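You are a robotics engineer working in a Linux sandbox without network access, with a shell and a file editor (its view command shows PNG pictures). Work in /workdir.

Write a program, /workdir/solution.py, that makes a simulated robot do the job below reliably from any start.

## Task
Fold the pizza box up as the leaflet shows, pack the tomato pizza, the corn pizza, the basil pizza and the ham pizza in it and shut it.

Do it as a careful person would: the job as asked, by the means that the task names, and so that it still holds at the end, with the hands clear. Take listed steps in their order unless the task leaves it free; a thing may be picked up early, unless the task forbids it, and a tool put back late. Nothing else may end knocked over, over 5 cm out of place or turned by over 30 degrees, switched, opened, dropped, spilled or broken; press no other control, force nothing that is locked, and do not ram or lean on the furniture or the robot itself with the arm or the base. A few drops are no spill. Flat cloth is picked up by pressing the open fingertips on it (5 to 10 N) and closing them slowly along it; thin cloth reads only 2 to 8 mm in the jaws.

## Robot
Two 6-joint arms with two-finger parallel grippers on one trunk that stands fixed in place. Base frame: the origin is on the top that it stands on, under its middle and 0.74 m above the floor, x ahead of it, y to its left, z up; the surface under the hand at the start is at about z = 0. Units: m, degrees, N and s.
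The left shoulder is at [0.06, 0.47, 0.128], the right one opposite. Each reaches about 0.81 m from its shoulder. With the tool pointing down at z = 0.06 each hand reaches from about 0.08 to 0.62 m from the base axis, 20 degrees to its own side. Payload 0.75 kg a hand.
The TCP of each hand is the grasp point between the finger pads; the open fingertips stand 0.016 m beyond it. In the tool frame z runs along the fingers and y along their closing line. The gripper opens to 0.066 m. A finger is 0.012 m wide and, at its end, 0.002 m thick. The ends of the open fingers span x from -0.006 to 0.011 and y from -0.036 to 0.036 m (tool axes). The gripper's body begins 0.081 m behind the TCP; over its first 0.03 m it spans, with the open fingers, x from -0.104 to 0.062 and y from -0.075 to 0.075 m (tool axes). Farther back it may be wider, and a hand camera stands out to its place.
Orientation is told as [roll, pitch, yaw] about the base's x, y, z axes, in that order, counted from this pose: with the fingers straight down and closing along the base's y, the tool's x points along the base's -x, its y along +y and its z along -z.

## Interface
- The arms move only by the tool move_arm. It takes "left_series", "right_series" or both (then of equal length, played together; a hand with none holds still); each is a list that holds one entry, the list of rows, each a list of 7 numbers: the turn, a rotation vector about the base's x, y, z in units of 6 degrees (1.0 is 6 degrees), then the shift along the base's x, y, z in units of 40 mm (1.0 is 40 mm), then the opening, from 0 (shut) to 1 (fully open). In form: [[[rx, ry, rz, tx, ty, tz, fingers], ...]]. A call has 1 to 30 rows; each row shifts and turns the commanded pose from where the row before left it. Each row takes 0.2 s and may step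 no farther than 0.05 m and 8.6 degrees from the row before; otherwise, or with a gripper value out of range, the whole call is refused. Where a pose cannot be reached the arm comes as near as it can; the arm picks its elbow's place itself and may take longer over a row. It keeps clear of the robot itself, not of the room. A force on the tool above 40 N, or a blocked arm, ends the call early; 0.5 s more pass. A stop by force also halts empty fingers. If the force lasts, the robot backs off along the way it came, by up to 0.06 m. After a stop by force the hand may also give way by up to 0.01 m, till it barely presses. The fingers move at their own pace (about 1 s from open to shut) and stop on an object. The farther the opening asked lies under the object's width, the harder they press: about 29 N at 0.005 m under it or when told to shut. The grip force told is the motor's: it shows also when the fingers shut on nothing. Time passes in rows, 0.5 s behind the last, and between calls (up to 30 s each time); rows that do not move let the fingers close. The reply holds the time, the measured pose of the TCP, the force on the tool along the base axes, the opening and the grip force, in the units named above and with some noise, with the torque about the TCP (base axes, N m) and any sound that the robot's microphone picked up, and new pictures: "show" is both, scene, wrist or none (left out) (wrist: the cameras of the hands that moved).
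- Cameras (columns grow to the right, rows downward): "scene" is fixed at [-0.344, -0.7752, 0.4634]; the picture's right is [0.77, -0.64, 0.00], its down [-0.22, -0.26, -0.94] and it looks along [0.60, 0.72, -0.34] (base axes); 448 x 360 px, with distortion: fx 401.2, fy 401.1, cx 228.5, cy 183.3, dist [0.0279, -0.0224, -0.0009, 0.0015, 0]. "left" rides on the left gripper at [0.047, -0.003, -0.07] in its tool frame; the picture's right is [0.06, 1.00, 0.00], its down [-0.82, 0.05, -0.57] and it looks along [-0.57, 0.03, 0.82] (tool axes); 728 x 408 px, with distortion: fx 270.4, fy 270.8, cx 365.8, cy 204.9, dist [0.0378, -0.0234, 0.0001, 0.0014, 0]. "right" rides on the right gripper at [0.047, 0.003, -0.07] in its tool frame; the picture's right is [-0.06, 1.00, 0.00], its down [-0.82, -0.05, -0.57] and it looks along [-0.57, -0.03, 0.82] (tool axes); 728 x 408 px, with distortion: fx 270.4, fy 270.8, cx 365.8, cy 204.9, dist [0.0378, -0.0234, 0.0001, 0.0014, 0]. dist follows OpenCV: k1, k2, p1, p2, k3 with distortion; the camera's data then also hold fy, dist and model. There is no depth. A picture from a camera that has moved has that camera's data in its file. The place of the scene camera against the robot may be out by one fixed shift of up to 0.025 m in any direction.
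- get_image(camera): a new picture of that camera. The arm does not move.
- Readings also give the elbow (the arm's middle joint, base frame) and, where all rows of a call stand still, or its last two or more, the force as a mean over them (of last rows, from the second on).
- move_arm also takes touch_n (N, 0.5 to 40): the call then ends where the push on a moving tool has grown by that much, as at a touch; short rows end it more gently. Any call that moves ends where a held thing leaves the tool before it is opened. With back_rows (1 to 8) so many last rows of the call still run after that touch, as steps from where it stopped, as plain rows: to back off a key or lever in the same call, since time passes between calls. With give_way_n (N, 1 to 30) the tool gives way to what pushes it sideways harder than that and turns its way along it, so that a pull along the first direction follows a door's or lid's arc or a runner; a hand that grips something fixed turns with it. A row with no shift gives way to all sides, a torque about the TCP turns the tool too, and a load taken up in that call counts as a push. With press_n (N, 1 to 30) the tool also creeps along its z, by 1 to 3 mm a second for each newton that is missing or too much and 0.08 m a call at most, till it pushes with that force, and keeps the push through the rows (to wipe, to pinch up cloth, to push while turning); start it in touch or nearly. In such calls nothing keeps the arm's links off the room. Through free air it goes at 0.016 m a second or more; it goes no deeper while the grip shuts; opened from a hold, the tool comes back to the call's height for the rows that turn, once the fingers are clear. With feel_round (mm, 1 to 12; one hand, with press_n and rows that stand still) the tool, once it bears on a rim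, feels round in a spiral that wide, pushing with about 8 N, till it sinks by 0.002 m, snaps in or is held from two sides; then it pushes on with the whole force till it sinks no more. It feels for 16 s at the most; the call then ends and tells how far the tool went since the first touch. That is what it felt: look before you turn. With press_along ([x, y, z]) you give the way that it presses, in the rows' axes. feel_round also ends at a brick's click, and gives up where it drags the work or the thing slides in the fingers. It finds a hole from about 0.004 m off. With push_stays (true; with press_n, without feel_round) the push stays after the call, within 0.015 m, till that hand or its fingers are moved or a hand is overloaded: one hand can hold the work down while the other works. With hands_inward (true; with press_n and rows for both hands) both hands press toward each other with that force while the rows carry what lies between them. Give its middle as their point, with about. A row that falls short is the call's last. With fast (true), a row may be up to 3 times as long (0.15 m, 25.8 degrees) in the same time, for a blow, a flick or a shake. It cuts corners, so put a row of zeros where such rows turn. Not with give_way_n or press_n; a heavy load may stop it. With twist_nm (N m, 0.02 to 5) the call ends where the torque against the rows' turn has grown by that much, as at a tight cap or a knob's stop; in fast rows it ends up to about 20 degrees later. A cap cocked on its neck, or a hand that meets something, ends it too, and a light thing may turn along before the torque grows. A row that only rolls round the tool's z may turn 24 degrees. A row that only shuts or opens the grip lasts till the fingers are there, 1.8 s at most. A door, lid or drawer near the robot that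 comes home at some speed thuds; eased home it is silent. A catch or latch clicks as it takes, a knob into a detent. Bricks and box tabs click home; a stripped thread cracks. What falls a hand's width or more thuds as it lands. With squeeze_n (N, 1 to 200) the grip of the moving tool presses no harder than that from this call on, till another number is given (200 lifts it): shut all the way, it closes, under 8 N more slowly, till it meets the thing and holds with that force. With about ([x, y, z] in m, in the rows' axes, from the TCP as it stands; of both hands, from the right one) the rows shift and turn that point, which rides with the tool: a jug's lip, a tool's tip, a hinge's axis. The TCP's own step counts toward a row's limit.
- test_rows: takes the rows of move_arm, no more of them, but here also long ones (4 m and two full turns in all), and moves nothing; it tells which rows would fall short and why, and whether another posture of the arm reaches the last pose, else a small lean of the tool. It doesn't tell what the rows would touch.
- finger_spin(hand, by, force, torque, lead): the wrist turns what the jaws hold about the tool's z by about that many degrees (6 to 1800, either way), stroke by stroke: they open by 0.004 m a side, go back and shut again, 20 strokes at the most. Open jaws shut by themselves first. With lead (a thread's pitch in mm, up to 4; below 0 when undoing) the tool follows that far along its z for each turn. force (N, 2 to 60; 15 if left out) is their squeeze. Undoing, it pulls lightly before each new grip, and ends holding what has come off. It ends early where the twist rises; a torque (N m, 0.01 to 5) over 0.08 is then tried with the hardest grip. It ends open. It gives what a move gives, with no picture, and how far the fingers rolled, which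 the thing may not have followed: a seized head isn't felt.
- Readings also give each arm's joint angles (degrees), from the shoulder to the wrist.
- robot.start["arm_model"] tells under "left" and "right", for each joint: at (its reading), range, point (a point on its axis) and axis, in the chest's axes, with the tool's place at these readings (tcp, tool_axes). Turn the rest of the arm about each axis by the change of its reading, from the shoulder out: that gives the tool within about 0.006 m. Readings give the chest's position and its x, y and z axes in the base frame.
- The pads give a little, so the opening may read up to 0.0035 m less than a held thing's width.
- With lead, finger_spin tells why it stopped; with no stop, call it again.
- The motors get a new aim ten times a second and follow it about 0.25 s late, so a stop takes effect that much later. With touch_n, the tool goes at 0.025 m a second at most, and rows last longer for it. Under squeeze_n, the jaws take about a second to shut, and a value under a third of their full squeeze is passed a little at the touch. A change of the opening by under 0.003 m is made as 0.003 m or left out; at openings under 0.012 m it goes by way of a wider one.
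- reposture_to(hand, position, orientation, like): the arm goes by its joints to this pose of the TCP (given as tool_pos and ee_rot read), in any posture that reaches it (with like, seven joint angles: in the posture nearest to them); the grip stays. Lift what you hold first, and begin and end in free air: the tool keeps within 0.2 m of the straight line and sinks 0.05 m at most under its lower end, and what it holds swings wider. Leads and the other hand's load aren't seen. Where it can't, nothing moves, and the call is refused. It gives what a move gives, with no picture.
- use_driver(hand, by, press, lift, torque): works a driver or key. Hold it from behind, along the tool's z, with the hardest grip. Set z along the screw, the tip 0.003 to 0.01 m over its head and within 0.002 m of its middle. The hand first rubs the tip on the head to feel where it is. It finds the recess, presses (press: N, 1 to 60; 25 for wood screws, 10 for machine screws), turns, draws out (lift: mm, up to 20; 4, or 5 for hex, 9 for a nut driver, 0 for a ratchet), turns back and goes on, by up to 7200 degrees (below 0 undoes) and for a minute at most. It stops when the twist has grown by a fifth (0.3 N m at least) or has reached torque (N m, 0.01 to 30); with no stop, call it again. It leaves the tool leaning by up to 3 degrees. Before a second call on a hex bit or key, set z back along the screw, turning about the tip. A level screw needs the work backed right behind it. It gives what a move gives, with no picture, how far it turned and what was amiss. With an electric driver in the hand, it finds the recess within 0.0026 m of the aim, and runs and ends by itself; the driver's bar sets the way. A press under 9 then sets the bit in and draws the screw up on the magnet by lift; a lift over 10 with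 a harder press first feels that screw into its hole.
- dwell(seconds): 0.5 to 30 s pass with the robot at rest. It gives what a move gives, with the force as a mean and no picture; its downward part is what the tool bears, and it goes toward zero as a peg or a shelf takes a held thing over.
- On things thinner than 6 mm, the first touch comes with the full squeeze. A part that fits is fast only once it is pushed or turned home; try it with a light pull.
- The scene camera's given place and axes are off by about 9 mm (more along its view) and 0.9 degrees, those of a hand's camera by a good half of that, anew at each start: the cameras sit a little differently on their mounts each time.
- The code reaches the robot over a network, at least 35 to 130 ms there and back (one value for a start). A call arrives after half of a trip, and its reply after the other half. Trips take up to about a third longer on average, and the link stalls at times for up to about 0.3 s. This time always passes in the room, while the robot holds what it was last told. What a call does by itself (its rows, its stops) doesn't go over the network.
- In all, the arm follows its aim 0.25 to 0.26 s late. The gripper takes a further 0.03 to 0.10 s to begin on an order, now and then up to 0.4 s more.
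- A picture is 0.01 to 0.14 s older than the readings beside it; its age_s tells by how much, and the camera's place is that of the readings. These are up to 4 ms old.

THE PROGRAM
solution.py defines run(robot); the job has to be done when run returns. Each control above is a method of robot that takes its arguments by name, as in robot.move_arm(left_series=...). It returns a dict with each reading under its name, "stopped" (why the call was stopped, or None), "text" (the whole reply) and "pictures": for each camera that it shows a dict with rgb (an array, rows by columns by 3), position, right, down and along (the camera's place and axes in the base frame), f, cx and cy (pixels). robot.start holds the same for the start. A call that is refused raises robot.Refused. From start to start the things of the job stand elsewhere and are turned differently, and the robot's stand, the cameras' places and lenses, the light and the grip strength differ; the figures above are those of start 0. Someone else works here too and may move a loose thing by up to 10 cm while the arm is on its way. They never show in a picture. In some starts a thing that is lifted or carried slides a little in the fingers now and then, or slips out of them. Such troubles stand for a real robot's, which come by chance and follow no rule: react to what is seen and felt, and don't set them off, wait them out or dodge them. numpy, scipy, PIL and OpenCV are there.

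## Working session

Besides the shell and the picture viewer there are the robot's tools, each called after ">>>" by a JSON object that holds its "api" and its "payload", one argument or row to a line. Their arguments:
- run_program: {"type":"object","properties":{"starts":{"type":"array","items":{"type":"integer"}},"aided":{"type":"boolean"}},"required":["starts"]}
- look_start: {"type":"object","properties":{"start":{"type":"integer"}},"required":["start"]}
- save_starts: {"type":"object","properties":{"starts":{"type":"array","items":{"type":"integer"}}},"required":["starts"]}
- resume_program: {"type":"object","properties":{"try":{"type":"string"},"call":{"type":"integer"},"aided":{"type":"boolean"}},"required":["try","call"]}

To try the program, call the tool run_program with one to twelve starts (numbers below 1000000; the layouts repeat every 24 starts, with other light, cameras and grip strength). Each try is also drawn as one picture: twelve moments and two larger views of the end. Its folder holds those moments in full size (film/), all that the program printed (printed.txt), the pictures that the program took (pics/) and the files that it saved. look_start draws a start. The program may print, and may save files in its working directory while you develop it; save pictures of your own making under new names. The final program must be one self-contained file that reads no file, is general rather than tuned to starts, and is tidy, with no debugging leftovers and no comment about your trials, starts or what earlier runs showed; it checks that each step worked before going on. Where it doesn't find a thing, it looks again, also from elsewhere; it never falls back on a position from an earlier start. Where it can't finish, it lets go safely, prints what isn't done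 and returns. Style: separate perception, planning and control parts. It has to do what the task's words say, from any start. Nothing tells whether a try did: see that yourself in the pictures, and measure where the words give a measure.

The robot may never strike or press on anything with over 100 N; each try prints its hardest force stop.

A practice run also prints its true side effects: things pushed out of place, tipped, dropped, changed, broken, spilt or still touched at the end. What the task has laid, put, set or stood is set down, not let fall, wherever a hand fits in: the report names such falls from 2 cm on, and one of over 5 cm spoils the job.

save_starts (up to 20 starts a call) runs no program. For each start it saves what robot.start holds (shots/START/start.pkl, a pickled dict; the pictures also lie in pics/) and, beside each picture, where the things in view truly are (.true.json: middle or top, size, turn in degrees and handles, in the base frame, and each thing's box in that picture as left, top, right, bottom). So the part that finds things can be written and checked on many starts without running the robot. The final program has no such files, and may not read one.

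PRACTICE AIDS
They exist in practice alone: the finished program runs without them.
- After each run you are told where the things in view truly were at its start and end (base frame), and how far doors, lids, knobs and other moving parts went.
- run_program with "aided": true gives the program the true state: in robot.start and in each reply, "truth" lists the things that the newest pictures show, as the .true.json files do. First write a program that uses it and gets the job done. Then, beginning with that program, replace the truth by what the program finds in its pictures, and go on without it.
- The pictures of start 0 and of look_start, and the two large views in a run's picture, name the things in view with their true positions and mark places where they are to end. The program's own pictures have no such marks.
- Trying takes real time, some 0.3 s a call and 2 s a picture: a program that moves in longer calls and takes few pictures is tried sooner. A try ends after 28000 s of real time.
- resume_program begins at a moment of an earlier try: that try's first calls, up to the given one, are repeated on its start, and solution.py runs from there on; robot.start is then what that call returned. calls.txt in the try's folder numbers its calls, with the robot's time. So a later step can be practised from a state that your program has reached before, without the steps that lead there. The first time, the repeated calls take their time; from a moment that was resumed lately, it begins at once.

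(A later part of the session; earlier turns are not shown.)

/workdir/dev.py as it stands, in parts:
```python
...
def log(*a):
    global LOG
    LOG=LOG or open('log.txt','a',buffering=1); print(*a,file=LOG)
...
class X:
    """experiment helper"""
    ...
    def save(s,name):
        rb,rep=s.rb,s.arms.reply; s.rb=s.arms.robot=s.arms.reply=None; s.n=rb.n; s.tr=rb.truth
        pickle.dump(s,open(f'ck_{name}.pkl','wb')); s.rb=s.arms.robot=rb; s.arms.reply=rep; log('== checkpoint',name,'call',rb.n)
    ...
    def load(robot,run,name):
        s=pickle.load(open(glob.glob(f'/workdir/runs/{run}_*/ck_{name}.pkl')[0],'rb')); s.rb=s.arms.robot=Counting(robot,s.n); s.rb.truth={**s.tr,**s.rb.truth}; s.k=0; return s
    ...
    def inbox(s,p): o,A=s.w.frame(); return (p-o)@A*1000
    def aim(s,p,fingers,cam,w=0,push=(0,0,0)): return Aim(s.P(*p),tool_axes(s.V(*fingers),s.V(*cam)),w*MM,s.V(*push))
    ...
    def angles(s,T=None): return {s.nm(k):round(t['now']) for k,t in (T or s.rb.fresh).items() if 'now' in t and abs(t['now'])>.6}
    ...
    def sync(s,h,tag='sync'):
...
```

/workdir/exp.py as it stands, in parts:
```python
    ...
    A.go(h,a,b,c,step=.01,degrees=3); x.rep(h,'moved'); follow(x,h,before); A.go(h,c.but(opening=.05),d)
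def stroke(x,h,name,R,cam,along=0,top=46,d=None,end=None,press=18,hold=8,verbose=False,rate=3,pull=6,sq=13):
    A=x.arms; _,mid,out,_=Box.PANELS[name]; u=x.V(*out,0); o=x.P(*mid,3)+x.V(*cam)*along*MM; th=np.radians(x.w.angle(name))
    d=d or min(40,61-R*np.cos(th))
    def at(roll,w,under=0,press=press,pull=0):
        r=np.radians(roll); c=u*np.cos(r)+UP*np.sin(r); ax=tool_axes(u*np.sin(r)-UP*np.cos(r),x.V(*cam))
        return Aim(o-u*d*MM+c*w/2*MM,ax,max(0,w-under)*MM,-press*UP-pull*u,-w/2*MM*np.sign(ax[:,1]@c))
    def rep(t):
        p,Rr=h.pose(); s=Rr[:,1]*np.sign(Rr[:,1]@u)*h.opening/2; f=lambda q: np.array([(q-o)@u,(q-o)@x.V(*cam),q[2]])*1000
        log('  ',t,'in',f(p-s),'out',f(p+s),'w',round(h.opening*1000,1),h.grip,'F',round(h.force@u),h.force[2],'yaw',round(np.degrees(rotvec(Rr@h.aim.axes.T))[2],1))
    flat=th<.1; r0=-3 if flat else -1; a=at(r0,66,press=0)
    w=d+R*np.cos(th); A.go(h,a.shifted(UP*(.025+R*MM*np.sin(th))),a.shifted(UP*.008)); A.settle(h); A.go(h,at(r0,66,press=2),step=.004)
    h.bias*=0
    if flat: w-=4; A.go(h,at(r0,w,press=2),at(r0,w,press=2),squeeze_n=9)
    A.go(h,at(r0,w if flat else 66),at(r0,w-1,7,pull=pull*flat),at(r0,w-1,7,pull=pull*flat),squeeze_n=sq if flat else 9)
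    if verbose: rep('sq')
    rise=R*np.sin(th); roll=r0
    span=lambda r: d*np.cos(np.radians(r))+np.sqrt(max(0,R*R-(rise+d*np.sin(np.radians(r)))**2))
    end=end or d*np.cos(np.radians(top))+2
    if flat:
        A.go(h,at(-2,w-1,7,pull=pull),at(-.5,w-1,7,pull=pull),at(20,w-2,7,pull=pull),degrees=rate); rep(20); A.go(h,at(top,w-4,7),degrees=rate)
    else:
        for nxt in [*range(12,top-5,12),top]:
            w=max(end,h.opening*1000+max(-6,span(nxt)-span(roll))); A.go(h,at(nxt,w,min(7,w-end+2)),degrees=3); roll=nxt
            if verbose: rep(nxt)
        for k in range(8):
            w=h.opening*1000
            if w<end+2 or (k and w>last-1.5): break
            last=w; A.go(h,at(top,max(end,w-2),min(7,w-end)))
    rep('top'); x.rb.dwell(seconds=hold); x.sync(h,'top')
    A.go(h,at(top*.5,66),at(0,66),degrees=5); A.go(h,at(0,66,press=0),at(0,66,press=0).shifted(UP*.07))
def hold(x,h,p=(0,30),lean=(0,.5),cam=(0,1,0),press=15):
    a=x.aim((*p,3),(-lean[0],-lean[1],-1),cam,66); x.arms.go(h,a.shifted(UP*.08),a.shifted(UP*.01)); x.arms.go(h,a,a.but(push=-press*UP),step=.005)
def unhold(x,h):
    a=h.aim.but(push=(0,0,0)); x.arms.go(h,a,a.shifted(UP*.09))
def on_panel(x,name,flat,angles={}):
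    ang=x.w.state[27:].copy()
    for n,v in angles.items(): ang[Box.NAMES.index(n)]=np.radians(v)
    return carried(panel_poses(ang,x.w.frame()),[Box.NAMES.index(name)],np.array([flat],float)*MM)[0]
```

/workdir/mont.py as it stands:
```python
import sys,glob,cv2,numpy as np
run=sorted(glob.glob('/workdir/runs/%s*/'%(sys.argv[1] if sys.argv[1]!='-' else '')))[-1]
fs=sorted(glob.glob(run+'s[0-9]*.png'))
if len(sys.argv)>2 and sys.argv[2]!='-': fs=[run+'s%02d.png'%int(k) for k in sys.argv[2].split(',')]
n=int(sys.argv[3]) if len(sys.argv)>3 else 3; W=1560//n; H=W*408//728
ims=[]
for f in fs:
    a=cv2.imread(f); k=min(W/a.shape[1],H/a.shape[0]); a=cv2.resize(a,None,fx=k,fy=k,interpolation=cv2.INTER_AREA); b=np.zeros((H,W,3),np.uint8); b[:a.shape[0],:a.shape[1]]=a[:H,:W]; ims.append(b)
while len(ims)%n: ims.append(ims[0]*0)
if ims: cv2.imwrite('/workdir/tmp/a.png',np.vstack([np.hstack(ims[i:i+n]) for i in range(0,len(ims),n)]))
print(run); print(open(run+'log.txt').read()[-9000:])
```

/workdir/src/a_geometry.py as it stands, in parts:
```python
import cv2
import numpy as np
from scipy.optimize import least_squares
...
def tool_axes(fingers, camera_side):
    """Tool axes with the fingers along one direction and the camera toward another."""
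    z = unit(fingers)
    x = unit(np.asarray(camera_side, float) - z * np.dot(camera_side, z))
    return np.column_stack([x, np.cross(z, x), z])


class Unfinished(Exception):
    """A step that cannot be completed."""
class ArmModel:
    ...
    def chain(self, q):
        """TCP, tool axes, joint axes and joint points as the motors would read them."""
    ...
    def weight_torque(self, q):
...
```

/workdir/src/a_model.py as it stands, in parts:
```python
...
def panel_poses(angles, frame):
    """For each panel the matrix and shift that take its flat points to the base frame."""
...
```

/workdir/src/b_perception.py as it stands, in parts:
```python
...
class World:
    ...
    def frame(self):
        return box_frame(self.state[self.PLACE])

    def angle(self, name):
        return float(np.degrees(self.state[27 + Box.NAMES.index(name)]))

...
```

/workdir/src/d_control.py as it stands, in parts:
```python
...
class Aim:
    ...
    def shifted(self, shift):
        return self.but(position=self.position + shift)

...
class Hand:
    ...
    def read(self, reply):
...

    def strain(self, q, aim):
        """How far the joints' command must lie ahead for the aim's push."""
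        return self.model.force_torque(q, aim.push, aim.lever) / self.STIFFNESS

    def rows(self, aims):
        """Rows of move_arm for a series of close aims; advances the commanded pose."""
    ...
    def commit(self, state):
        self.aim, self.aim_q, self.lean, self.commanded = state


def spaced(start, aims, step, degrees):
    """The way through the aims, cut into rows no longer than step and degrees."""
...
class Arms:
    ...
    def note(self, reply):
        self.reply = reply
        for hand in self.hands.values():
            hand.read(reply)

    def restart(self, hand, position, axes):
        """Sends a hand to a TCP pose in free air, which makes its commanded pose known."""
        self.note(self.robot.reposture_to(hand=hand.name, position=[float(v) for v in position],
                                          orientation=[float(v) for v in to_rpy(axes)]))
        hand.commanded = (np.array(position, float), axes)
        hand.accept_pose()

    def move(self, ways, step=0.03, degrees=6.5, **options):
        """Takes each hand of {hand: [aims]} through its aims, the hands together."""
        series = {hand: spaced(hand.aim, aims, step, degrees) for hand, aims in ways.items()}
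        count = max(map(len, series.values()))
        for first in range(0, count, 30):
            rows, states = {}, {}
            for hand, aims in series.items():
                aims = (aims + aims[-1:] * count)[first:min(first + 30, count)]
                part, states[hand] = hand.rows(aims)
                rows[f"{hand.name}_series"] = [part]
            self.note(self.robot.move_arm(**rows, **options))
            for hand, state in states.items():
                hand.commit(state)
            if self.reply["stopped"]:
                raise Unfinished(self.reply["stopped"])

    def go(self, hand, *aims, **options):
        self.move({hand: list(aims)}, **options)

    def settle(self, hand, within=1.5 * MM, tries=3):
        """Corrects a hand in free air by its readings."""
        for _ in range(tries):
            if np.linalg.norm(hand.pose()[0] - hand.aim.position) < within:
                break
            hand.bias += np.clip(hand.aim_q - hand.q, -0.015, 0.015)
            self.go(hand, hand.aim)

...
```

```bash
cd /workdir && cat >> exp.py <<'E'
def panel(x,name,angles={}):
    ang=x.w.state[27:].copy()
    for n,v in angles.items(): ang[Box.NAMES.index(n)]=np.radians(v)
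    M,t=panel_poses(ang,x.w.frame()); k=Box.NAMES.index(name); return M[k],t[k]
def ear(x,h,s,end,top,r=38,depth=22,hold=8,wall=86):
    A=x.arms; side='far' if s>0 else 'near'; n=f'{side} {end} ear'; e=-1 if end=='front' else 1; wn=f'{side} wall'
    def at(a,w,up=0,tilt=wall):
        M,t=panel(x,n,{n:a,wn:tilt}); ax=tool_axes(panel(x,n,{n:a,wn:wall})[0]@[-s,0,0],M@[0,-e,0])
        return Aim(M@np.array([s*(134.5-depth),e*(88+r),1.5])*MM+t+UP*up*MM,ax,w*MM)
    a0=x.w.angle(n); w0=x.w.angle(wn)
    A.go(h,at(a0,30,70,w0),at(a0,30,35,w0)); A.go(h,at(a0,30,0,w0),at(a0,5),step=.01); x.rep(h,'start')
    A.go(h,*[at(a,5) for a in np.arange(a0,top,6)],at(top,5)); x.rep(h,'end'); x.rb.dwell(seconds=hold); x.sync(h,'ear')
    rest=.67*(top-12); A.go(h,*[at(a,5) for a in np.arange(top,rest,-6)],at(rest,5),at(rest,30)); A.go(h,at(rest,30,70))
E
cat > solution.py <<'E'
import sys; sys.path.insert(0,'/workdir')
from exp import *
def run(robot):
    x=X.load(robot,'027','nea'); A=x.arms; F,L=x.F,x.L
    hold(x,L,(0,60),(0,.6))
    seeF=lambda: (A.go(F,x.aim((10,-110,110),(0,.1,-1),(0,1,0),66)),x.sync(F))
    seeF()
    ear(x,F,1,'front',145); seeF()
    ear(x,F,-1,'front',145); seeF()
    unhold(x,L); A.go(L,L.home)
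    x.save('ears')
E
```

```text
(no output)
```

>>> {"api": "resume_program", "payload": {
  "try": "027_start0",
  "call": 146,
  "aided": true
}}

```text
start 0: the program crashed; ended at 258 s after 6 calls; force stops 0; side effects: pizza box is still touched; pizza box right front ear is still touched; picture: runs/028_start0/film.png
truly, at the start (base frame, m): pizza box middle [0.188, 0.071, 0.002], turned 29.0 degrees; tomato pizza middle [0.112, -0.203, 0.021], turned -85.0 degrees; pizza box inside top [0.187, 0.072, 0.003], turned 29.0 degrees; corn pizza middle [0.115, -0.297, 0.021], turned -2.0 degrees; basil pizza middle [0.219, -0.292, 0.021], turned 94.0 degrees; ham pizza middle [0.215, -0.198, 0.021], turned 179.0 degrees; pizza box right lid wing middle [0.164, 0.322, 0.002], turned to 0.0 degrees (shut 90.0, open 0.0); wooden serving board middle [0.165, -0.247, 0.006], turned -88.0 degrees; pizza box right back ear middle [0.229, 0.227, 0.002], turned to 0.0 degrees (shut 90.0, open 0.0); leaflet middle [0.462, 0.102, 0.133], turned -88.0 degrees
truly, at the end (base frame, m): pizza box middle [0.215, 0.114, 0.001], turned -2.0 degrees; tomato pizza middle [0.112, -0.203, 0.021], turned -85.0 degrees; pizza box inside top [0.215, 0.115, 0.003], turned -2.0 degrees; corn pizza middle [0.115, -0.297, 0.021], turned -2.0 degrees; basil pizza middle [0.219, -0.292, 0.021], turned 94.0 degrees; ham pizza middle [0.215, -0.198, 0.021], turned 179.0 degrees; pizza box right front ear middle [0.3, -0.007, 0.026], turned to 4.3 degrees (shut 90.0, open 0.0); pizza box back wall middle [0.22, 0.23, 0.002], turned to 0.2 degrees (shut 90.0, open 0.0); pizza box wall top middle [0.21, -0.031, 0.002], turned to -0.0 degrees (shut 90.0,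 open 0.0); pizza box front wall middle [0.211, -0.003, 0.002], turned to 0.1 degrees (shut 90.0, open 0.0); pizza box left back ear middle [0.128, 0.233, 0.026], turned to -0.7 degrees (shut 90.0, open 0.0); pizza box right back ear middle [0.311, 0.226, 0.026], turned to 0.1 degrees (shut 90.0, open 0.0); pizza box inner wall middle [0.208, -0.059, 0.002], turned to -0.0 degrees (shut 90.0, open 0.0); pizza box left side middle [0.124, 0.117, 0.026], turned to 79.3 degrees (shut 90.0, open 0.0); pizza box right side middle [0.307, 0.11, 0.026], turned to 78.1 degrees (shut 90.0, open 0.0); pizza box lid middle [0.224, 0.342, 0.002], turned to -0.2 degrees (shut 90.0, open 0.0)
truly, parts that move: pizza box right lid wing turns from 90 (shut) to 0 (open) degrees: 0 at the start, 0 to 0.1 on the way, 0.1 at the end; pizza box right back ear turns from 90 (shut) to 0 (open) degrees: 0 at the start, 0 to 0.1 on the way, 0.1 at the end; pizza box back wall turns from 90 (shut) to 0 (open) degrees: -0.1 at the start, -0.1 to 0.2 on the way, 0.2 at the end; pizza box right side turns from 90 (shut) to 0 (open) degrees: 72.8 at the start, 72.2 to 78.1 on the way, 78.1 at the end; pizza box left back ear turns from 90 (shut) to 0 (open) degrees: 0.3 at the start, -0.7 to 0.3 on the way, -0.7 at the end; pizza box left side turns from 90 (shut) to 0 (open) degrees: 0.1 at the start, -0 to 134.6 on the way, 79.3 at the end; pizza box lid turns from 90 (shut) to 0 (open) degrees: 0 at the start, -0.2 to 0 on the way, -0.2 at the end; pizza box left lid wing turns from 90 (shut) to 0 (open) degrees: 0.1 at the start, 0 to 0.1 on the way, 0 at the end
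Traceback (most recent call last):
  File "solution.py", line 8, in run
    ear(x,F,1,'front',145); seeF()
    ~~~^^^^^^^^^^^^^^^^^^^
  File "/workdir/exp.py", line 64, in ear
    A.go(h,*[at(a,5) for a in np.arange(a0,top,6)],at(top,5)); x.rep(h,'end'); x.rb.dwell(seconds=hold); x.sync(h,'ear')
    ~~~~^^^^^^^^^^^^^^^^^^^^^^^^^^^^^^^^^^^^^^^^^^^^^^^^^^^^^
  File "/workdir/src/d_control.py", line 143, in go
    self.move({hand: list(aims)}, **options)
    ~~~~~~~~~^^^^^^^^^^^^^^^^^^^^^^^^^^^^^^^
  File "/workdir/src/d_control.py", line 134, in move
    part, states[hand] = hand.rows(aims)
                         ~~~~~~~~~^^^^^^
  File "/workdir/src/d_control.py", line 74, in rows
    raise Unfinished(f"the {self.name} hand cannot reach {aim.position.round(3)}")
dev.Unfinished: the right hand cannot reach [ 0.3 -0.   0. ]
```

```bash
cd /workdir && python3 mont.py - - 3
```

```text
/workdir/runs/028_start0/
   sync 0 sync {'near back ear': -1, 'near wall': 79, 'far wall': 72, 'near front ear': -1} box [ 1.  -1.  -0.5] 0.0 tilt 0
start F tip [  92.2 -128.2   28.3] err [ 3.9 -2.2  0.9] [ 0.2  0.  -0.4] w 4.9 1.6 force [3.4 3.1 1. ]
```

View /workdir/tmp/a.png

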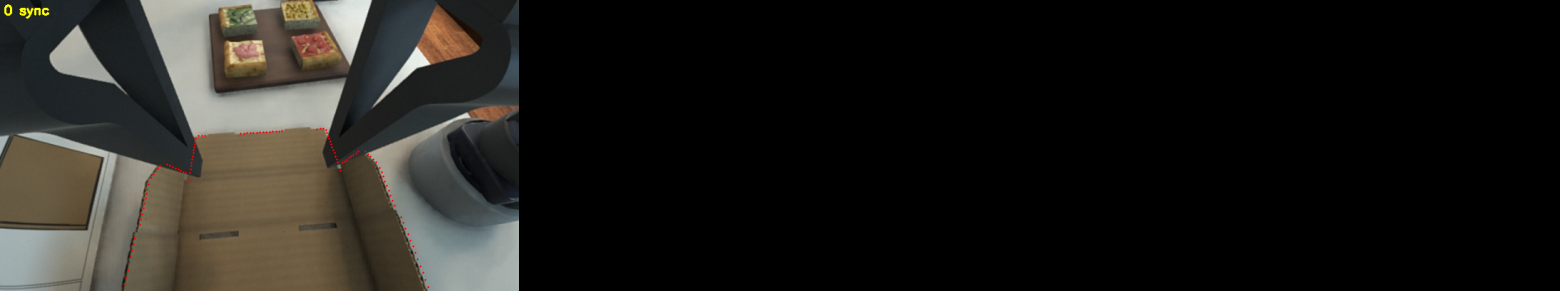

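```bash
cd /workdir && cat >> dev.py <<'E'
class Mock:
    """kinematic stand-in for the robot: checks reach only"""
    class Refused(Exception): pass
    def __init__(s): s.start={}
def mock(run,name):
    x=X.load(Mock(),run,name); A=x.arms; x.qs={h.name:[] for h in A.hands.values()}
    def move(ways,step=.03,degrees=6.5,**o):
        for h,aims in ways.items():
            for a in spaced(h.aim,aims,step,degrees):
                try: h.commit(h.rows([a])[1])
                except Unfinished: print('UNREACHED',h.name,x.inbox(a.position),np.degrees(h.aim_q)); raise
                h.q=h.aim_q; h.opening=a.opening; x.qs[h.name].append(np.degrees(h.q))
    A.move=move; x.sync=lambda h,tag='': print('  at',tag,h.name,np.degrees(h.q)); x.rb=type('R',(),{'dwell':lambda s,**k:0})()
    global log; log=lambda *a:0
    return x
E
cat > tmp/t.py <<'E'
import sys; sys.path.insert(0,'/workdir')
from exp import *
x=mock('027','nea'); A=x.arms; F,L=x.F,x.L
print(np.degrees(F.model.limits).T)
A.go(F,x.aim((10,-110,110),(0,.1,-1),(0,1,0),66)); x.sync(F)
for s in (-1,1):
    try: ear(x,F,s,'front',145)
    except Unfinished: pass
E
python3 tmp/t.py; rm -f log.txt
```

```text
[[-175. -104.    2. -175. -105. -175.]
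 [ 175.   70.  178.  175.  126.  175.]]
  at  right [ 69.6  24.5  74.9   2.5  77.  160.7]
UNREACHED right [ -66.4 -122.   100.2] [ 76.6  22.4  79.4  -0.8  76.9 168.8]
UNREACHED right [  72.9 -122.7   28.5] [ 61.3  36.2  71.    4.4  76.5 169.7]
```

```bash
cd /workdir && sed -i 's/M@\[0,-e,0\])/M@[0,e,0])/' exp.py && sed -i 's/(0,.1,-1),(0,1,0)/(0,.1,-1),(0,-1,0)/' solution.py tmp/t.py && python3 tmp/t.py; rm -f log.txt
```

```text
[[-175. -104.    2. -175. -105. -175.]
 [ 175.   70.  178.  175.  126.  175.]]
  at  right [ 69.9  26.7  71.1   2.4  79.4 -18.9]
  at ear right [  81.9   40.3   63.4   -3.7   77.9 -150.5]
  at ear right [ 64.7  51.5  42.4   4.7  89.6 120.9]
```

>>> {"api": "resume_program", "payload": {
  "try": "027_start0",
  "call": 146,
  "aided": true
}}

```text
start 0: the program crashed; ended at 271 s after 10 calls; force stops 0; side effects: pizza box is still touched; pizza box right front ear is still touched; picture: runs/029_start0/film.png
truly, at the start (base frame, m): pizza box middle [0.188, 0.071, 0.002], turned 29.0 degrees; tomato pizza middle [0.112, -0.203, 0.021], turned -85.0 degrees; pizza box inside top [0.187, 0.072, 0.003], turned 29.0 degrees; corn pizza middle [0.115, -0.297, 0.021], turned -2.0 degrees; basil pizza middle [0.219, -0.292, 0.021], turned 94.0 degrees; ham pizza middle [0.215, -0.198, 0.021], turned 179.0 degrees; pizza box right lid wing middle [0.164, 0.322, 0.002], turned to 0.0 degrees (shut 90.0, open 0.0); wooden serving board middle [0.165, -0.247, 0.006], turned -88.0 degrees; pizza box right back ear middle [0.229, 0.227, 0.002], turned to 0.0 degrees (shut 90.0, open 0.0); leaflet middle [0.462, 0.102, 0.133], turned -88.0 degrees
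truly, at the end (base frame, m): pizza box middle [0.215, 0.114, 0.002], turned -2.0 degrees; tomato pizza middle [0.112, -0.203, 0.021], turned -85.0 degrees; pizza box inside top [0.215, 0.116, 0.003], turned -2.0 degrees; corn pizza middle [0.115, -0.297, 0.021], turned -2.0 degrees; basil pizza middle [0.219, -0.292, 0.021], turned 94.0 degrees; ham pizza middle [0.215, -0.198, 0.021], turned 179.0 degrees; pizza box right front ear middle [0.278, 0.038, 0.03], turned to 119.6 degrees (shut 90.0, open 0.0); pizza box back wall middle [0.22, 0.231, 0.002], turned to 0.2 degrees (shut 90.0, open 0.0); pizza box right side middle [0.306, 0.11, 0.026], turned to 80.3 degrees (shut 90.0, open 0.0); pizza box front wall middle [0.21, -0.003, 0.002], turned to 0.1 degrees (shut 90.0, open 0.0); pizza box left back ear middle [0.128, 0.234, 0.026], turned to -0.7 degrees (shut 90.0, open 0.0); pizza box wall top middle [0.209, -0.031, 0.002], turned to -0.0 degrees (shut 90.0, open 0.0); pizza box right back ear middle [0.31, 0.226, 0.026], turned to 0.1 degrees (shut 90.0, open 0.0); pizza box left side middle [0.124, 0.117, 0.026], turned to 79.3 degrees (shut 90.0, open 0.0); pizza box inner wall middle [0.208, -0.059, 0.002], turned to -0.0 degrees (shut 90.0, open 0.0); pizza box left front ear middle [0.119, 0.0, 0.026], turned to -0.7 degrees (shut 90.0, open 0.0)
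truly, parts that move: pizza box right lid wing turns from 90 (shut) to 0 (open) degrees: 0 at the start, 0 to 0.1 on the way, 0.1 at the end; pizza box right back ear turns from 90 (shut) to 0 (open) degrees: 0 at the start, 0 to 0.1 on the way, 0.1 at the end; pizza box left back ear turns from 90 (shut) to 0 (open) degrees: -0.7 at the start, -0.7 to -0.7 on the way, -0.7 at the end; pizza box left side turns from 90 (shut) to 0 (open) degrees: 79.4 at the start, 79.3 to 79.4 on the way, 79.3 at the end; pizza box back wall turns from 90 (shut) to 0 (open) degrees: 0 at the start, 0 to 0.2 on the way, 0.2 at the end; pizza box right side turns from 90 (shut) to 0 (open) degrees: 72.2 at the start, 72.2 to 80.3 on the way, 80.3 at the end; pizza box lid turns from 90 (shut) to 0 (open) degrees: -0 at the start, -0.2 to -0 on the way, -0.2 at the end; pizza box left lid wing turns from 90 (shut) to 0 (open) degrees: 0 at the start, 0 to 0 on the way, 0 at the end
Traceback (most recent call last):
  File "solution.py", line 8, in run
    ear(x,F,1,'front',145); seeF()
    ~~~^^^^^^^^^^^^^^^^^^^
  File "/workdir/exp.py", line 65, in ear
    rest=.67*(top-12); A.go(h,*[at(a,5) for a in np.arange(top,rest,-6)],at(rest,5),at(rest,30)); A.go(h,at(rest,30,70))
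                       ~~~~^^^^^^^^^^^^^^^^^^^^^^^^^^^^^^^^^^^^^^^^^^^^^^^^^^^^^^^^^^^^^^^^^^^^^
  File "/workdir/src/d_control.py", line 143, in go
    self.move({hand: list(aims)}, **options)
    ~~~~~~~~~^^^^^^^^^^^^^^^^^^^^^^^^^^^^^^^
  File "/workdir/src/d_control.py", line 140, in move
    raise Unfinished(self.reply["stopped"])
dev.Unfinished: stopped in row 5 (right hand): the held thing left the tool; the commanded pose is now the measured one
```

```bash
cd /workdir && python3 mont.py - - 3
```

```text
/workdir/runs/029_start0/
   sync 0 sync {'near back ear': -1, 'near wall': 79, 'far wall': 72, 'near front ear': -1} box [ 1.  -1.  -0.5] 0.0 tilt 0
start F tip [  91.1 -127.2   28. ] err [ 2.7 -1.2  0.5] [-0.   0.3 -0.6] w 4.9 1.5 force [3.1 2.4 1.4]
end F tip [ 64.3 -56.3  30. ] err [-2.3  0.6  1. ] [ 0.1 -0.1  0.7] w 6.1 4.6 force [-2.3 -3.4  0.7]
   sync 1 ear {'far front ear': 136, 'far wall': 77, 'near back ear': -1, 'near wall': 79} box [ 0.   0.  -0.5] 0.0 tilt 0
  [call 156] stopped in row 5 (right hand): the held thing left the tool; the commanded pose is now the measured one
```

View /workdir/tmp/a.png

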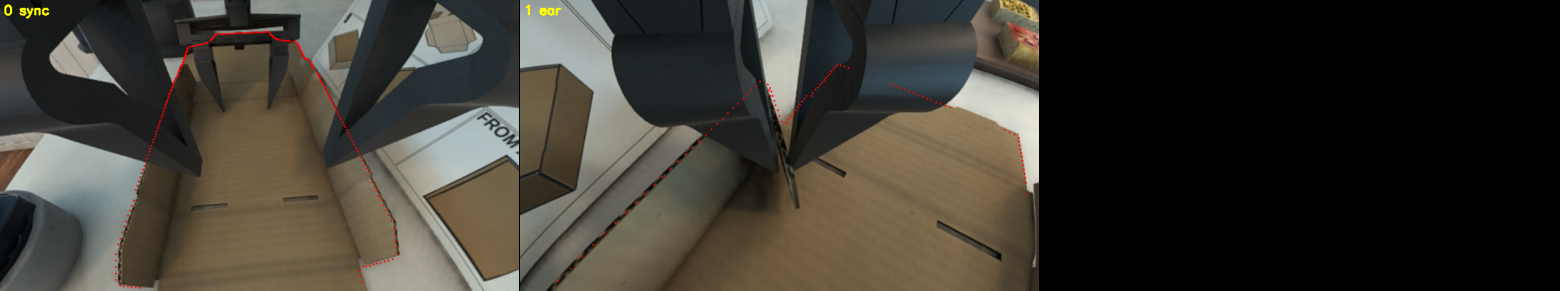

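```bash
cd /workdir && python3 - <<'E'
s=open('src/d_control.py').read()
i=s.index('    def move(self'); j=s.index('    def go(self')
s=s[:i]+'''    def move(self, ways, step=0.03, degrees=6.5, **options):
        """Takes each hand of {hand: [aims]} through its aims, the hands together."""
        series = {hand: spaced(hand.aim, aims, step, degrees) for hand, aims in ways.items()}
        count, first = max(map(len, series.values())), 0
        while first < count:
            parts = {hand: (aims + aims[-1:] * count)[first:min(first + 30, count)] for hand, aims in series.items()}
            rows = {f"{hand.name}_series": [hand.rows(aims)[0]] for hand, aims in parts.items()}
            self.note(self.robot.move_arm(**rows, **options))
            stopped = self.reply["stopped"] or ""
            row = re.search(r"row (\\d+)", stopped)
            done = int(row[1]) if row else 30
            for hand, aims in parts.items():
                hand.commit(hand.rows(aims[:max(done, 1)])[1])
                if stopped:
                    hand.commanded = hand.model.chain(hand.q)[:2]
            if stopped and "left the tool" not in stopped:
                raise Unfinished(stopped)
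            first += max(done - bool(stopped), 1)

'''+s[j:]
open('src/d_control.py','w').write(s)
s=open('src/a_geometry.py').read()
s=s.replace("import cv2\n","import re\n\nimport cv2\n",1)
open('src/a_geometry.py','w').write(s)
E
cat > solution.py <<'E'
import sys; sys.path.insert(0,'/workdir')
from exp import *
def run(robot):
    x=X.load(robot,'027','nea'); A=x.arms; F,L=x.F,x.L
    hold(x,L,(0,60),(0,.6))
    seeF=lambda: (A.go(F,x.aim((10,-110,110),(0,.1,-1),(0,-1,0),66)),x.sync(F),x.rep(F),x.rep(L))
    seeF()
    ear(x,F,1,'front',152); seeF()
    ear(x,F,-1,'front',152); seeF()
    unhold(x,L); A.go(L,L.home)
    x.save('ears')
E
```

```text
(no output)
```

>>> {"api": "resume_program", "payload": {
  "try": "027_start0",
  "call": 146,
  "aided": true
}}

```text
start 0: the program ran to its end; ended at 310 s after 25 calls; force stops 0; side effects: none; picture: runs/030_start0/film.png
truly, at the start (base frame, m): pizza box middle [0.188, 0.071, 0.002], turned 29.0 degrees; tomato pizza middle [0.112, -0.203, 0.021], turned -85.0 degrees; pizza box inside top [0.187, 0.072, 0.003], turned 29.0 degrees; corn pizza middle [0.115, -0.297, 0.021], turned -2.0 degrees; basil pizza middle [0.219, -0.292, 0.021], turned 94.0 degrees; ham pizza middle [0.215, -0.198, 0.021], turned 179.0 degrees; pizza box right lid wing middle [0.164, 0.322, 0.002], turned to 0.0 degrees (shut 90.0, open 0.0); wooden serving board middle [0.165, -0.247, 0.006], turned -88.0 degrees; pizza box right back ear middle [0.229, 0.227, 0.002], turned to 0.0 degrees (shut 90.0, open 0.0); leaflet middle [0.462, 0.102, 0.133], turned -88.0 degrees
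truly, at the end (base frame, m): pizza box middle [0.215, 0.125, 0.002], turned -3.0 degrees; tomato pizza middle [0.112, -0.203, 0.021], turned -85.0 degrees; pizza box inside top [0.215, 0.127, 0.003], turned -3.0 degrees; corn pizza middle [0.115, -0.297, 0.021], turned -2.0 degrees; basil pizza middle [0.219, -0.292, 0.021], turned 94.0 degrees; ham pizza middle [0.215, -0.198, 0.021], turned 179.0 degrees; pizza box right front ear middle [0.276, 0.031, 0.034], turned to 85.0 degrees (shut 90.0, open 0.0); pizza box left front ear middle [0.147, 0.039, 0.032], turned to 87.0 degrees (shut 90.0, open 0.0); pizza box front wall middle [0.209, 0.009, 0.002], turned to 0.0 degrees (shut 90.0, open 0.0); pizza box wall top middle [0.208, -0.02, 0.002], turned to -0.0 degrees (shut 90.0, open 0.0); pizza box inner wall middle [0.206, -0.048, 0.002], turned to -0.0 degrees (shut 90.0, open 0.0); pizza box right side middle [0.309, 0.12, 0.026], turned to 72.5 degrees (shut 90.0, open 0.0); pizza box left side middle [0.124, 0.13, 0.026], turned to 78.0 degrees (shut 90.0, open 0.0); pizza box left back ear middle [0.129, 0.246, 0.026], turned to -0.7 degrees (shut 90.0, open 0.0); pizza box back wall middle [0.221, 0.242, 0.002], turned to 0.0 degrees (shut 90.0, open 0.0); pizza box right back ear middle [0.315, 0.236, 0.025], turned to 0.1 degrees (shut 90.0, open 0.0)
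truly, parts that move: pizza box right lid wing turns from 90 (shut) to 0 (open) degrees: 0 at the start, 0 to 0.1 on the way, 0.1 at the end; pizza box right back ear turns from 90 (shut) to 0 (open) degrees: 0 at the start, 0 to 0.1 on the way, 0.1 at the end; pizza box left back ear turns from 90 (shut) to 0 (open) degrees: -0.7 at the start, -0.7 to -0.7 on the way, -0.7 at the end; pizza box left side turns from 90 (shut) to 0 (open) degrees: 79.4 at the start, 78 to 82.3 on the way, 78 at the end; pizza box back wall turns from 90 (shut) to 0 (open) degrees: 0 at the start, 0 to 0.2 on the way, 0 at the end; pizza box right side turns from 90 (shut) to 0 (open) degrees: 72.2 at the start, 72.2 to 80 on the way, 72.5 at the end; pizza box lid turns from 90 (shut) to 0 (open) degrees: -0 at the start, -0.1 to -0 on the way, 0 at the end; pizza box left lid wing turns from 90 (shut) to 0 (open) degrees: 0 at the start, 0 to 0 on the way, 0 at the end
```

```bash
cd /workdir && python3 mont.py - 2,3,4 3
```

```text
/workdir/runs/030_start0/
   sync 0 sync {'near back ear': -1, 'near wall': 79, 'far wall': 72, 'near front ear': -1} box [ 1.  -1.  -0.5] 0.0 tilt 0
 F tip [   7.4 -110.6  110. ] err [-1.6 -1.6  0. ] [ 0.   0.2 -0.2] w 66.1 0.1 force [-1.  -3.2 -0.5]
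 L tip [-0.3 60.8  4.7] err [ 0.7 -0.1  1.7] [-0.4 -0.2  0.1] w 65.4 0.1 force [-1.4 -2.  23.9]
start F tip [  91.3 -127.1   28.2] err [ 3.  -1.1  0.7] [ 0.1  0.2 -0.6] w 4.9 1.6 force [2.3 2.5 0.2]
end F tip [ 67.8 -53.1  29.5] err [-2.7  1.4  0.8] [-0.1 -0.   0.5] w 6.1 4.8 force [-1.7 -1.9 -0.5]
   sync 1 ear {'far front ear': 144, 'far wall': 78, 'near back ear': -1, 'near wall': 79} box [ 0.   0.  -0.5] 0.0 tilt 0
  [call 156] stopped in row 4 (right hand): the held thing left the tool; the commanded pose is now the measured one
   sync 2 sync {'near back ear': -1, 'near wall': 79, 'far wall': 73, 'far front ear': 85, 'near front ear': -1} box [-1.   1.   0.5] -1.0 tilt 0
 F tip [  13.  -106.9  121.1] err [-0.   3.8 11.1] [-0.9  1.7 -0.1] w 66.1 0.1 force [1.2 4.  0.7]
 L tip [ 0.3 59.9  5.6] err [ 1.4 -0.1  2.6] [-0.4 -0.5 -0.2] w 65.7 0.1 force [1.2 0.9 0.5]
start F tip [ -89.9 -123.1   40.7] err [-1.2  2.9 13.3] [-0.7  1.6  0.1] w 4.6 0.7 force [-1.2 -1.3  2.4]
end F tip [-69.  -50.1  43.4] err [ 1.5  4.3 14.7] [-0.2 -1.7 -0.1] w 4.6 1.6 force [-0.6 -5.6  0.4]
   sync 3 ear {'near front ear': 146, 'near wall': 82, 'near back ear': -1, 'far wall': 73, 'far front ear': 85} box [ 0.5 10.   0.5] 0.0 tilt 0
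   sync 4 sync {'near wall': 78, 'near back ear': -1, 'far wall': 72, 'far front ear': 85, 'near front ear': 87} box [0.  0.  0.5] 0.0 tilt 0
 F tip [  11.4 -106.2  121.4] err [ 1.4  3.8 11.4] [-0.8  1.9  0.1] w 63.8 0.0 force [0.7 3.6 1.1]
 L tip [-0.1 50.   5.6] err [1.4 0.  2.6] [-0.4 -0.5 -0.1] w 65.4 0.1 force [ 0.5 -1.2  1. ]
== checkpoint ears call 171
```

View /workdir/tmp/a.png

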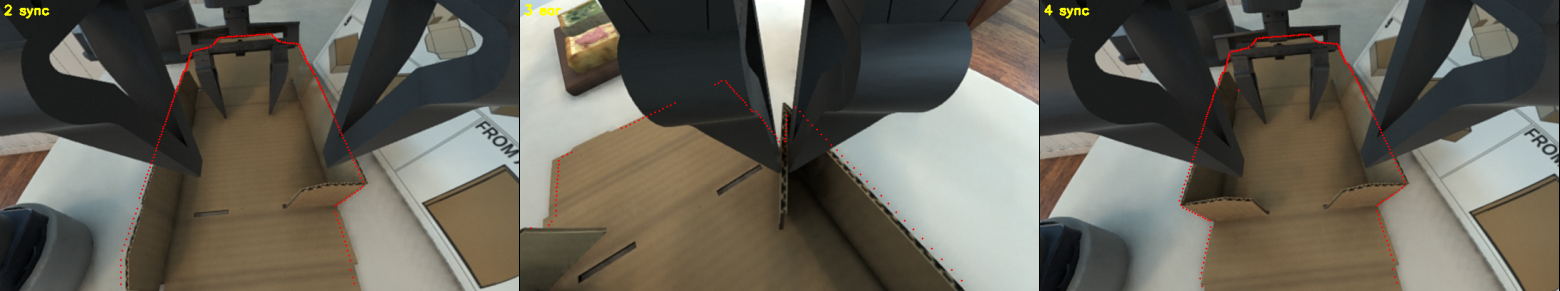

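```bash
cd /workdir && python3 - <<'E'
s=open('src/d_control.py').read()
s=s.replace('''                if stopped:
                    hand.commanded = hand.model.chain(hand.q)[:2]
''','''            for hand in self.hands.values() if stopped else ():
                hand.halted()
                series.setdefault(hand, [hand.aim])
''')
s=s.replace('''    def strain(self''','''    def halted(self):
        """After a stop the robot holds the hand where it stands."""
        self.commanded = self.model.chain(self.q - self.SAG * self.model.weight_torque(self.q))[:2]

    def strain(self''')
open('src/d_control.py','w').write(s)
s=open('exp.py').read()
s=s.replace("A.go(h,*[at(a,5) for a in np.arange(top,rest,-6)],at(rest,5),at(rest,30))","A.go(h,at(top,14),*[at(a,14) for a in np.arange(top,rest,-6)],at(rest,14),at(rest,30))")
s=s.replace("def stroke(x,h,name,R,cam,","def stroke(x,h,name,edge,cam,")
s=s.replace("; th=np.radians(x.w.angle(name))","; e=on_panel(x,edge[0],(*edge[1],1.5))-o+1.5*MM*UP; R=np.hypot(e@u,e[2])*1000; th=np.arctan2(e[2],e@u)")
s+='''def renew(x,h):
    x.arms.restart(h,*h.model.chain(h.q)[:2]); h.bias*=0
'''
open('exp.py','w').write(s)
E
cat > solution.py <<'E'
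import sys; sys.path.insert(0,'/workdir')
from exp import *
def run(robot):
    x=X.load(robot,'030','ears'); A=x.arms; F,L=x.F,x.L
    A.go(F,F.home); x.rep(F); x.rep(L); log([(h.model.chain(h.q-h.SAG*h.model.weight_torque(h.q))[0]-h.model.chain(h.q)[0])*1000 for h in (F,L)])
    for h in (F,L): renew(x,h); A.go(h,h.home); x.rep(h)
    x.save('ears')
    see=lambda: (A.go(L,x.aim((0,-120,130),(0,-.1,-1),(-1,0,0),66)),x.sync(L))
    see()
    for k in range(5):
        stroke(x,L,'wall top',('inner wall',(0,-198)),(-1,0,0),0,top=47); see()
        if x.w.angle('wall top')+x.w.angle('inner wall')>65: break
    else: return
    x.save('curl')
E
```

```text
(no output)
```

>>> {"api": "resume_program", "payload": {
  "try": "030_start0",
  "call": 171,
  "aided": true
}}

```text
start 0: the program ran to its end; ended at 399 s after 49 calls; force stops 0; side effects: none; picture: runs/031_start0/film.png
truly, at the start (base frame, m): pizza box middle [0.188, 0.071, 0.002], turned 29.0 degrees; tomato pizza middle [0.112, -0.203, 0.021], turned -85.0 degrees; pizza box inside top [0.187, 0.072, 0.003], turned 29.0 degrees; corn pizza middle [0.115, -0.297, 0.021], turned -2.0 degrees; basil pizza middle [0.219, -0.292, 0.021], turned 94.0 degrees; ham pizza middle [0.215, -0.198, 0.021], turned 179.0 degrees; pizza box right lid wing middle [0.164, 0.322, 0.002], turned to 0.0 degrees (shut 90.0, open 0.0); wooden serving board middle [0.165, -0.247, 0.006], turned -88.0 degrees; pizza box right back ear middle [0.229, 0.227, 0.002], turned to 0.0 degrees (shut 90.0, open 0.0); leaflet middle [0.462, 0.102, 0.133], turned -88.0 degrees
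truly, at the end (base frame, m): pizza box middle [0.225, 0.152, 0.002], turned -7.0 degrees; tomato pizza middle [0.112, -0.203, 0.021], turned -85.0 degrees; pizza box inside top [0.226, 0.153, 0.003], turned -7.0 degrees; corn pizza middle [0.115, -0.297, 0.021], turned -2.0 degrees; basil pizza middle [0.219, -0.292, 0.021], turned 94.0 degrees; ham pizza middle [0.215, -0.198, 0.021], turned 179.0 degrees; pizza box inner wall middle [0.207, 0.001, 0.026], turned to 81.5 degrees (shut 90.0, open 0.0); pizza box right front ear middle [0.28, 0.053, 0.034], turned to 84.8 degrees (shut 90.0, open 0.0); pizza box left front ear middle [0.152, 0.07, 0.032], turned to 86.7 degrees (shut 90.0, open 0.0); pizza box front wall middle [0.211, 0.036, 0.002], turned to -0.0 degrees (shut 90.0, open 0.0); pizza box wall top middle [0.207, 0.007, 0.002], turned to 1.4 degrees (shut 90.0, open 0.0); pizza box right side middle [0.319, 0.14, 0.026], turned to 72.5 degrees (shut 90.0, open 0.0); pizza box left side middle [0.134, 0.163, 0.026], turned to 77.9 degrees (shut 90.0, open 0.0); wooden serving board middle [0.165, -0.247, 0.006], turned -88.0 degrees; leaflet middle [0.462, 0.102, 0.133], turned -88.0 degrees; pizza box back wall middle [0.24, 0.267, 0.002], turned to -0.0 degrees (shut 90.0, open 0.0)
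truly, parts that move: pizza box right lid wing turns from 90 (shut) to 0 (open) degrees: 0 at the start, 0 to 0.1 on the way, 0.1 at the end; pizza box right back ear turns from 90 (shut) to 0 (open) degrees: 0 at the start, 0 to 0.1 on the way, 0.1 at the end; pizza box left back ear turns from 90 (shut) to 0 (open) degrees: -0.7 at the start, -0.7 to -0.7 on the way, -0.7 at the end; pizza box left side turns from 90 (shut) to 0 (open) degrees: 79.4 at the start, 77.9 to 82.3 on the way, 77.9 at the end; pizza box back wall turns from 90 (shut) to 0 (open) degrees: 0 at the start, 0 to 0.2 on the way, -0 at the end; pizza box right side turns from 90 (shut) to 0 (open) degrees: 72.2 at the start, 72.2 to 80 on the way, 72.5 at the end; pizza box lid turns from 90 (shut) to 0 (open) degrees: -0 at the start, -0.1 to -0 on the way, -0 at the end; pizza box left lid wing turns from 90 (shut) to 0 (open) degrees: 0 at the start, 0 to 0 on the way, 0 at the end
```

```bash
cd /workdir && python3 mont.py - - 4
```

```text
/workdir/runs/031_start0/
 F tip [   4.4 -389.2  198.3] err [ 1.8  4.5 13.2] [ 0.1  1.4 -0.8] w 63.8 0.0 force [0.7 2.  0.1]
 L tip [-16.  126.  199.1] err [  8.8 -15.1  17.4] [-2.2 -2.8 -0.6] w 65.7 0.1 force [-1.6  1.1 -0.7]
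[array([0.1, 0.2, 4.7]), array([ 0.5, -0.2,  5.1])]
 F tip [   2.3 -395.   185.5] err [-0.3 -1.3  0.3] [-0.1  0.3 -0.1] w 63.8 0.1 force [0.6 2.4 0.9]
 L tip [-24.8 140.4 182.2] err [ 0.  -0.7  0.5] [-0.  -0.3 -0. ] w 65.7 0.1 force [ 1.6 -2.1  0.4]
== checkpoint ears call 176
   sync 0 sync {'far front ear': 85, 'near front ear': 87, 'near wall': 78, 'far wall': 72} box [0.  0.  0.5] 0.0 tilt 0
   20 in [-13.    0.7   2.6] out [36.2  1.9 18.3] w 51.7 11.7 F 7 16.9 yaw -1.4
   top in [-10.   -1.4   3. ] out [24.   0.6 38.3] w 49.0 10.6 F -5 18.1 yaw -1.5
   sync 1 top {'inner wall': 45, 'wall top': 6, 'far front ear': 85, 'near front ear': 87, 'far wall': 72, 'near wall': 78} box [ 6.4 12.3  0.5] -2.0 tilt 0
   sync 2 sync {'far front ear': 85, 'near front ear': 87, 'inner wall': 22, 'wall top': -1, 'far wall': 72, 'near wall': 78} box [ 0.1 -1.   0.5] 0.0 tilt 0
   top in [-8.   0.6  3.9] out [19.2  2.  32.5] w 39.5 7.3 F 8 16.3 yaw -1.1
   sync 3 top {'inner wall': 72, 'wall top': 2, 'far front ear': 85, 'near front ear': 87, 'far wall': 72, 'near wall': 78} box [ 1.9 13.2  0.5] -2.0 tilt 0
   sync 4 sync {'far front ear': 85, 'near front ear': 87, 'inner wall': 40, 'far wall': 72, 'near wall': 78} box [1.  0.1 0.5] 0.0 tilt 0
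   top in [-17.1  -0.4   2.6] out [-8.4  0.2 11.5] w 12.5 0.1 F 1 18.9 yaw -1.7
   sync 5 top {'inner wall': 139, 'wall top': 8, 'far front ear': 85, 'near front ear': 87, 'far wall': 72, 'near wall': 78} box [-0.2  2.   0.5] 0.0 tilt 0
   sync 6 sync {'inner wall': 82, 'far front ear': 85, 'near front ear': 87, 'wall top': 1, 'far wall': 72, 'near wall': 78} box [-1.1  0.9  0.5] 0.0 tilt 0
== checkpoint curl call 220
```

```bash
cd /workdir && python3 - <<'E'
s=open('exp.py').read()
s=s.replace("rate=3,pull=6,sq=13):","rate=3,pull=6,sq=13,clear=0,over=4,high=0):")
s=s.replace("A.go(h,a.shifted(UP*(.025+R*MM*np.sin(th))),a.shifted(UP*.008)); A.settle(h);","b=a.shifted(u*clear*MM); A.go(h,b.shifted(UP*(.025+high*MM+R*MM*np.sin(th))),b.shifted(UP*.008)); A.settle(h); clear and A.go(h,a.shifted(UP*.006),step=.004);")
s=s.replace("if flat: w-=4; A.go","if flat and over: w-=over; A.go")
s=s.replace("at(r0,w if flat else 66)","at(r0,w if flat and over else 66)")
s=s.replace("at(0,66,press=0).shifted(UP*.07))","at(0,66,press=0).shifted(UP*(.07+high*MM)))")
open('exp.py','w').write(s)
E
cat > solution.py <<'E'
import sys; sys.path.insert(0,'/workdir')
from exp import *
def run(robot):
    x=X.load(robot,'031','curl'); A=x.arms; F,L=x.F,x.L
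    see=lambda: (A.go(L,x.aim((0,-100,140),(0,-.1,-1),(-1,0,0),66)),x.sync(L))
    for k in range(4):
        a=x.w.angle('front wall'); d=63-58.5*np.cos(np.radians(a))
        stroke(x,L,'front wall',('wall top',(0,-150)),(-1,0,0),0,top=47,d=d,clear=8 if a<6 else 2,over=0,high=50,pull=3,verbose=True); see()
        if x.w.angle('front wall')>48: break
    else: return
    x.save('front')
E
```

```text
(no output)
```

>>> {"api": "resume_program", "payload": {
  "try": "031_start0",
  "call": 220,
  "aided": true
}}

```text
start 0: the program ran to its end; ended at 487 s after 51 calls; force stops 0; side effects: none; picture: runs/032_start0/film.png
truly, at the start (base frame, m): pizza box middle [0.188, 0.071, 0.002], turned 29.0 degrees; tomato pizza middle [0.112, -0.203, 0.021], turned -85.0 degrees; pizza box inside top [0.187, 0.072, 0.003], turned 29.0 degrees; corn pizza middle [0.115, -0.297, 0.021], turned -2.0 degrees; basil pizza middle [0.219, -0.292, 0.021], turned 94.0 degrees; ham pizza middle [0.215, -0.198, 0.021], turned 179.0 degrees; pizza box right lid wing middle [0.164, 0.322, 0.002], turned to 0.0 degrees (shut 90.0, open 0.0); wooden serving board middle [0.165, -0.247, 0.006], turned -88.0 degrees; pizza box right back ear middle [0.229, 0.227, 0.002], turned to 0.0 degrees (shut 90.0, open 0.0); leaflet middle [0.462, 0.102, 0.133], turned -88.0 degrees
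truly, at the end (base frame, m): pizza box middle [0.227, 0.175, 0.002], turned -11.0 degrees; tomato pizza middle [0.112, -0.203, 0.021], turned -85.0 degrees; pizza box inside top [0.228, 0.177, 0.003], turned -11.0 degrees; corn pizza middle [0.115, -0.297, 0.021], turned -2.0 degrees; basil pizza middle [0.219, -0.292, 0.021], turned 94.0 degrees; ham pizza middle [0.215, -0.198, 0.021], turned 179.0 degrees; pizza box inner wall middle [0.208, 0.075, 0.072], turned to 66.0 degrees (shut 90.0, open 0.0); pizza box wall top middle [0.205, 0.061, 0.049], turned to -0.6 degrees (shut 90.0, open 0.0); pizza box front wall middle [0.207, 0.074, 0.024], turned to 63.2 degrees (shut 90.0, open 0.0); pizza box right front ear middle [0.284, 0.076, 0.038], turned to 93.0 degrees (shut 90.0, open 0.0); pizza box left front ear middle [0.141, 0.103, 0.037], turned to 92.5 degrees (shut 90.0, open 0.0); pizza box right side middle [0.325, 0.156, 0.023], turned to 58.3 degrees (shut 90.0, open 0.0); pizza box left side middle [0.131, 0.194, 0.024], turned to 63.8 degrees (shut 90.0, open 0.0); wooden serving board middle [0.165, -0.247, 0.006], turned -88.0 degrees; leaflet middle [0.462, 0.102, 0.133], turned -88.0 degrees; pizza box back wall middle [0.25, 0.29, 0.002], turned to 0.1 degrees (shut 90.0, open 0.0)
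truly, parts that move: pizza box right lid wing turns from 90 (shut) to 0 (open) degrees: 0 at the start, 0 to 0.1 on the way, 0.1 at the end; pizza box right back ear turns from 90 (shut) to 0 (open) degrees: 0 at the start, 0 to 0.1 on the way, 0.1 at the end; pizza box right front ear turns from 90 (shut) to 0 (open) degrees: 85 at the start, 84.5 to 157.7 on the way, 93 at the end; pizza box left front ear turns from 90 (shut) to 0 (open) degrees: 87 at the start, 86.4 to 157.5 on the way, 92.5 at the end; pizza box front wall turns from 90 (shut) to 0 (open) degrees: 0 at the start, -0.2 to 119 on the way, 63.2 at the end; pizza box wall top turns from 90 (shut) to 0 (open) degrees: -0 at the start, -0.7 to 10.8 on the way, -0.6 at the end; pizza box inner wall turns from 90 (shut) to 0 (open) degrees: -0 at the start, -0 to 138.6 on the way, 66 at the end; pizza box right side turns from 90 (shut) to 0 (open) degrees: 72.5 at the start, 49.6 to 72.5 on the way, 58.3 at the end
```

```bash
cd /workdir && python3 mont.py - - 3
```

```text
/workdir/runs/032_start0/
   sq in [-3.6 -1.5  2.2] out [58.2 -1.8 -0.4] w 61.9 10.9 F 8 14.2 yaw 0.3
   20 in [-8.4  0.2  3.1] out [46.   1.2 21.3] w 57.4 7.2 F 6 13.0 yaw -1.0
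   top in [-10.   -0.8   3.9] out [27.8  1.  42.7] w 54.3 11.6 F -4 22.2 yaw -1.0
   sync 0 top {'front wall': 46, 'inner wall': 96, 'wall top': 5, 'far front ear': 85, 'near front ear': 86, 'far wall': 72, 'near wall': 78} box [0.9 9.2 0.5] -2.0 tilt 0
   sync 1 sync {'inner wall': 82, 'far front ear': 85, 'near front ear': 86, 'wall top': 1, 'front wall': 18, 'far wall': 72, 'near wall': 78} box [ 0.3 -2.   0.5] 0.0 tilt 0
   sq in [-4.4 -4.3  2.6] out [53.  -4.7  2.3] w 57.4 1.6 F 4 12.9 yaw 0.4
   12 in [-5.  -1.8  2.9] out [44.8 -1.6 13.5] w 50.9 7.7 F 6 10.8 yaw -0.1
   24 in [-8.8 -0.8  3.6] out [37.2  0.1 23.8] w 50.2 7.8 F 6 12.5 yaw -0.8
   36 in [-9.7 -1.   3.8] out [30.7  0.2 32.8] w 49.8 7.7 F 5 13.9 yaw -1.0
   47 in [-10.6  -1.8   3.7] out [23.8 -0.  39.1] w 49.4 6.9 F -5 28.1 yaw -1.1
   top in [-10.6  -1.8   3.7] out [23.8 -0.  39.1] w 49.4 7.3 F -3 26.3 yaw -1.1
   sync 2 top {'front wall': 68, 'wall top': 2, 'inner wall': 82, 'far front ear': 85, 'near front ear': 86, 'far wall': 72, 'near wall': 78} box [-0.4  9.   0.5] -1.0 tilt 0
   sync 3 sync {'inner wall': 82, 'wall top': 2, 'far front ear': 84, 'front wall': 36, 'near front ear': 86, 'far wall': 72, 'near wall': 78} box [0.  0.  0.5] 0.0 tilt 0
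   sq in [-12.8  -3.4   2.3] out [42.3 -3.7  1.7] w 55.1 2.0 F 0 12.3 yaw 0.3
   12 in [-13.7  -2.9   2.9] out [32.  -2.6 12.6] w 46.7 0.0 F 6 10.4 yaw -0.3
   24 in [-15.5  -2.2   3.4] out [16.6 -1.4 17.2] w 35.0 0.0 F 5 12.4 yaw -0.9
   36 in [-15.8  -1.8   3.6] out [ 4.8 -1.1 18. ] w 25.1 5.5 F 6 11.1 yaw -1.0
   47 in [-12.4  -0.7   3.7] out [ 3.5  0.1 20. ] w 22.8 7.4 F 8 20.8 yaw -1.2
   top in [-13.6  -0.7   3.3] out [-2.5 -0.2 14.8] w 16.0 6.5 F 4 25.5 yaw -0.8
   sync 4 top {'front wall': 119, 'wall top': 1, 'inner wall': 50, 'far front ear': 156, 'near front ear': 155, 'far wall': 50, 'near wall': 50} box [-2.2  6.7  0.5] -1.0 tilt 0
   sync 5 sync {'inner wall': 66, 'front wall': 63, 'far front ear': 93, 'near front ear': 92, 'far wall': 58, 'near wall': 64} box [0.  0.  0.5] 0.0 tilt 0
== checkpoint front call 271
```

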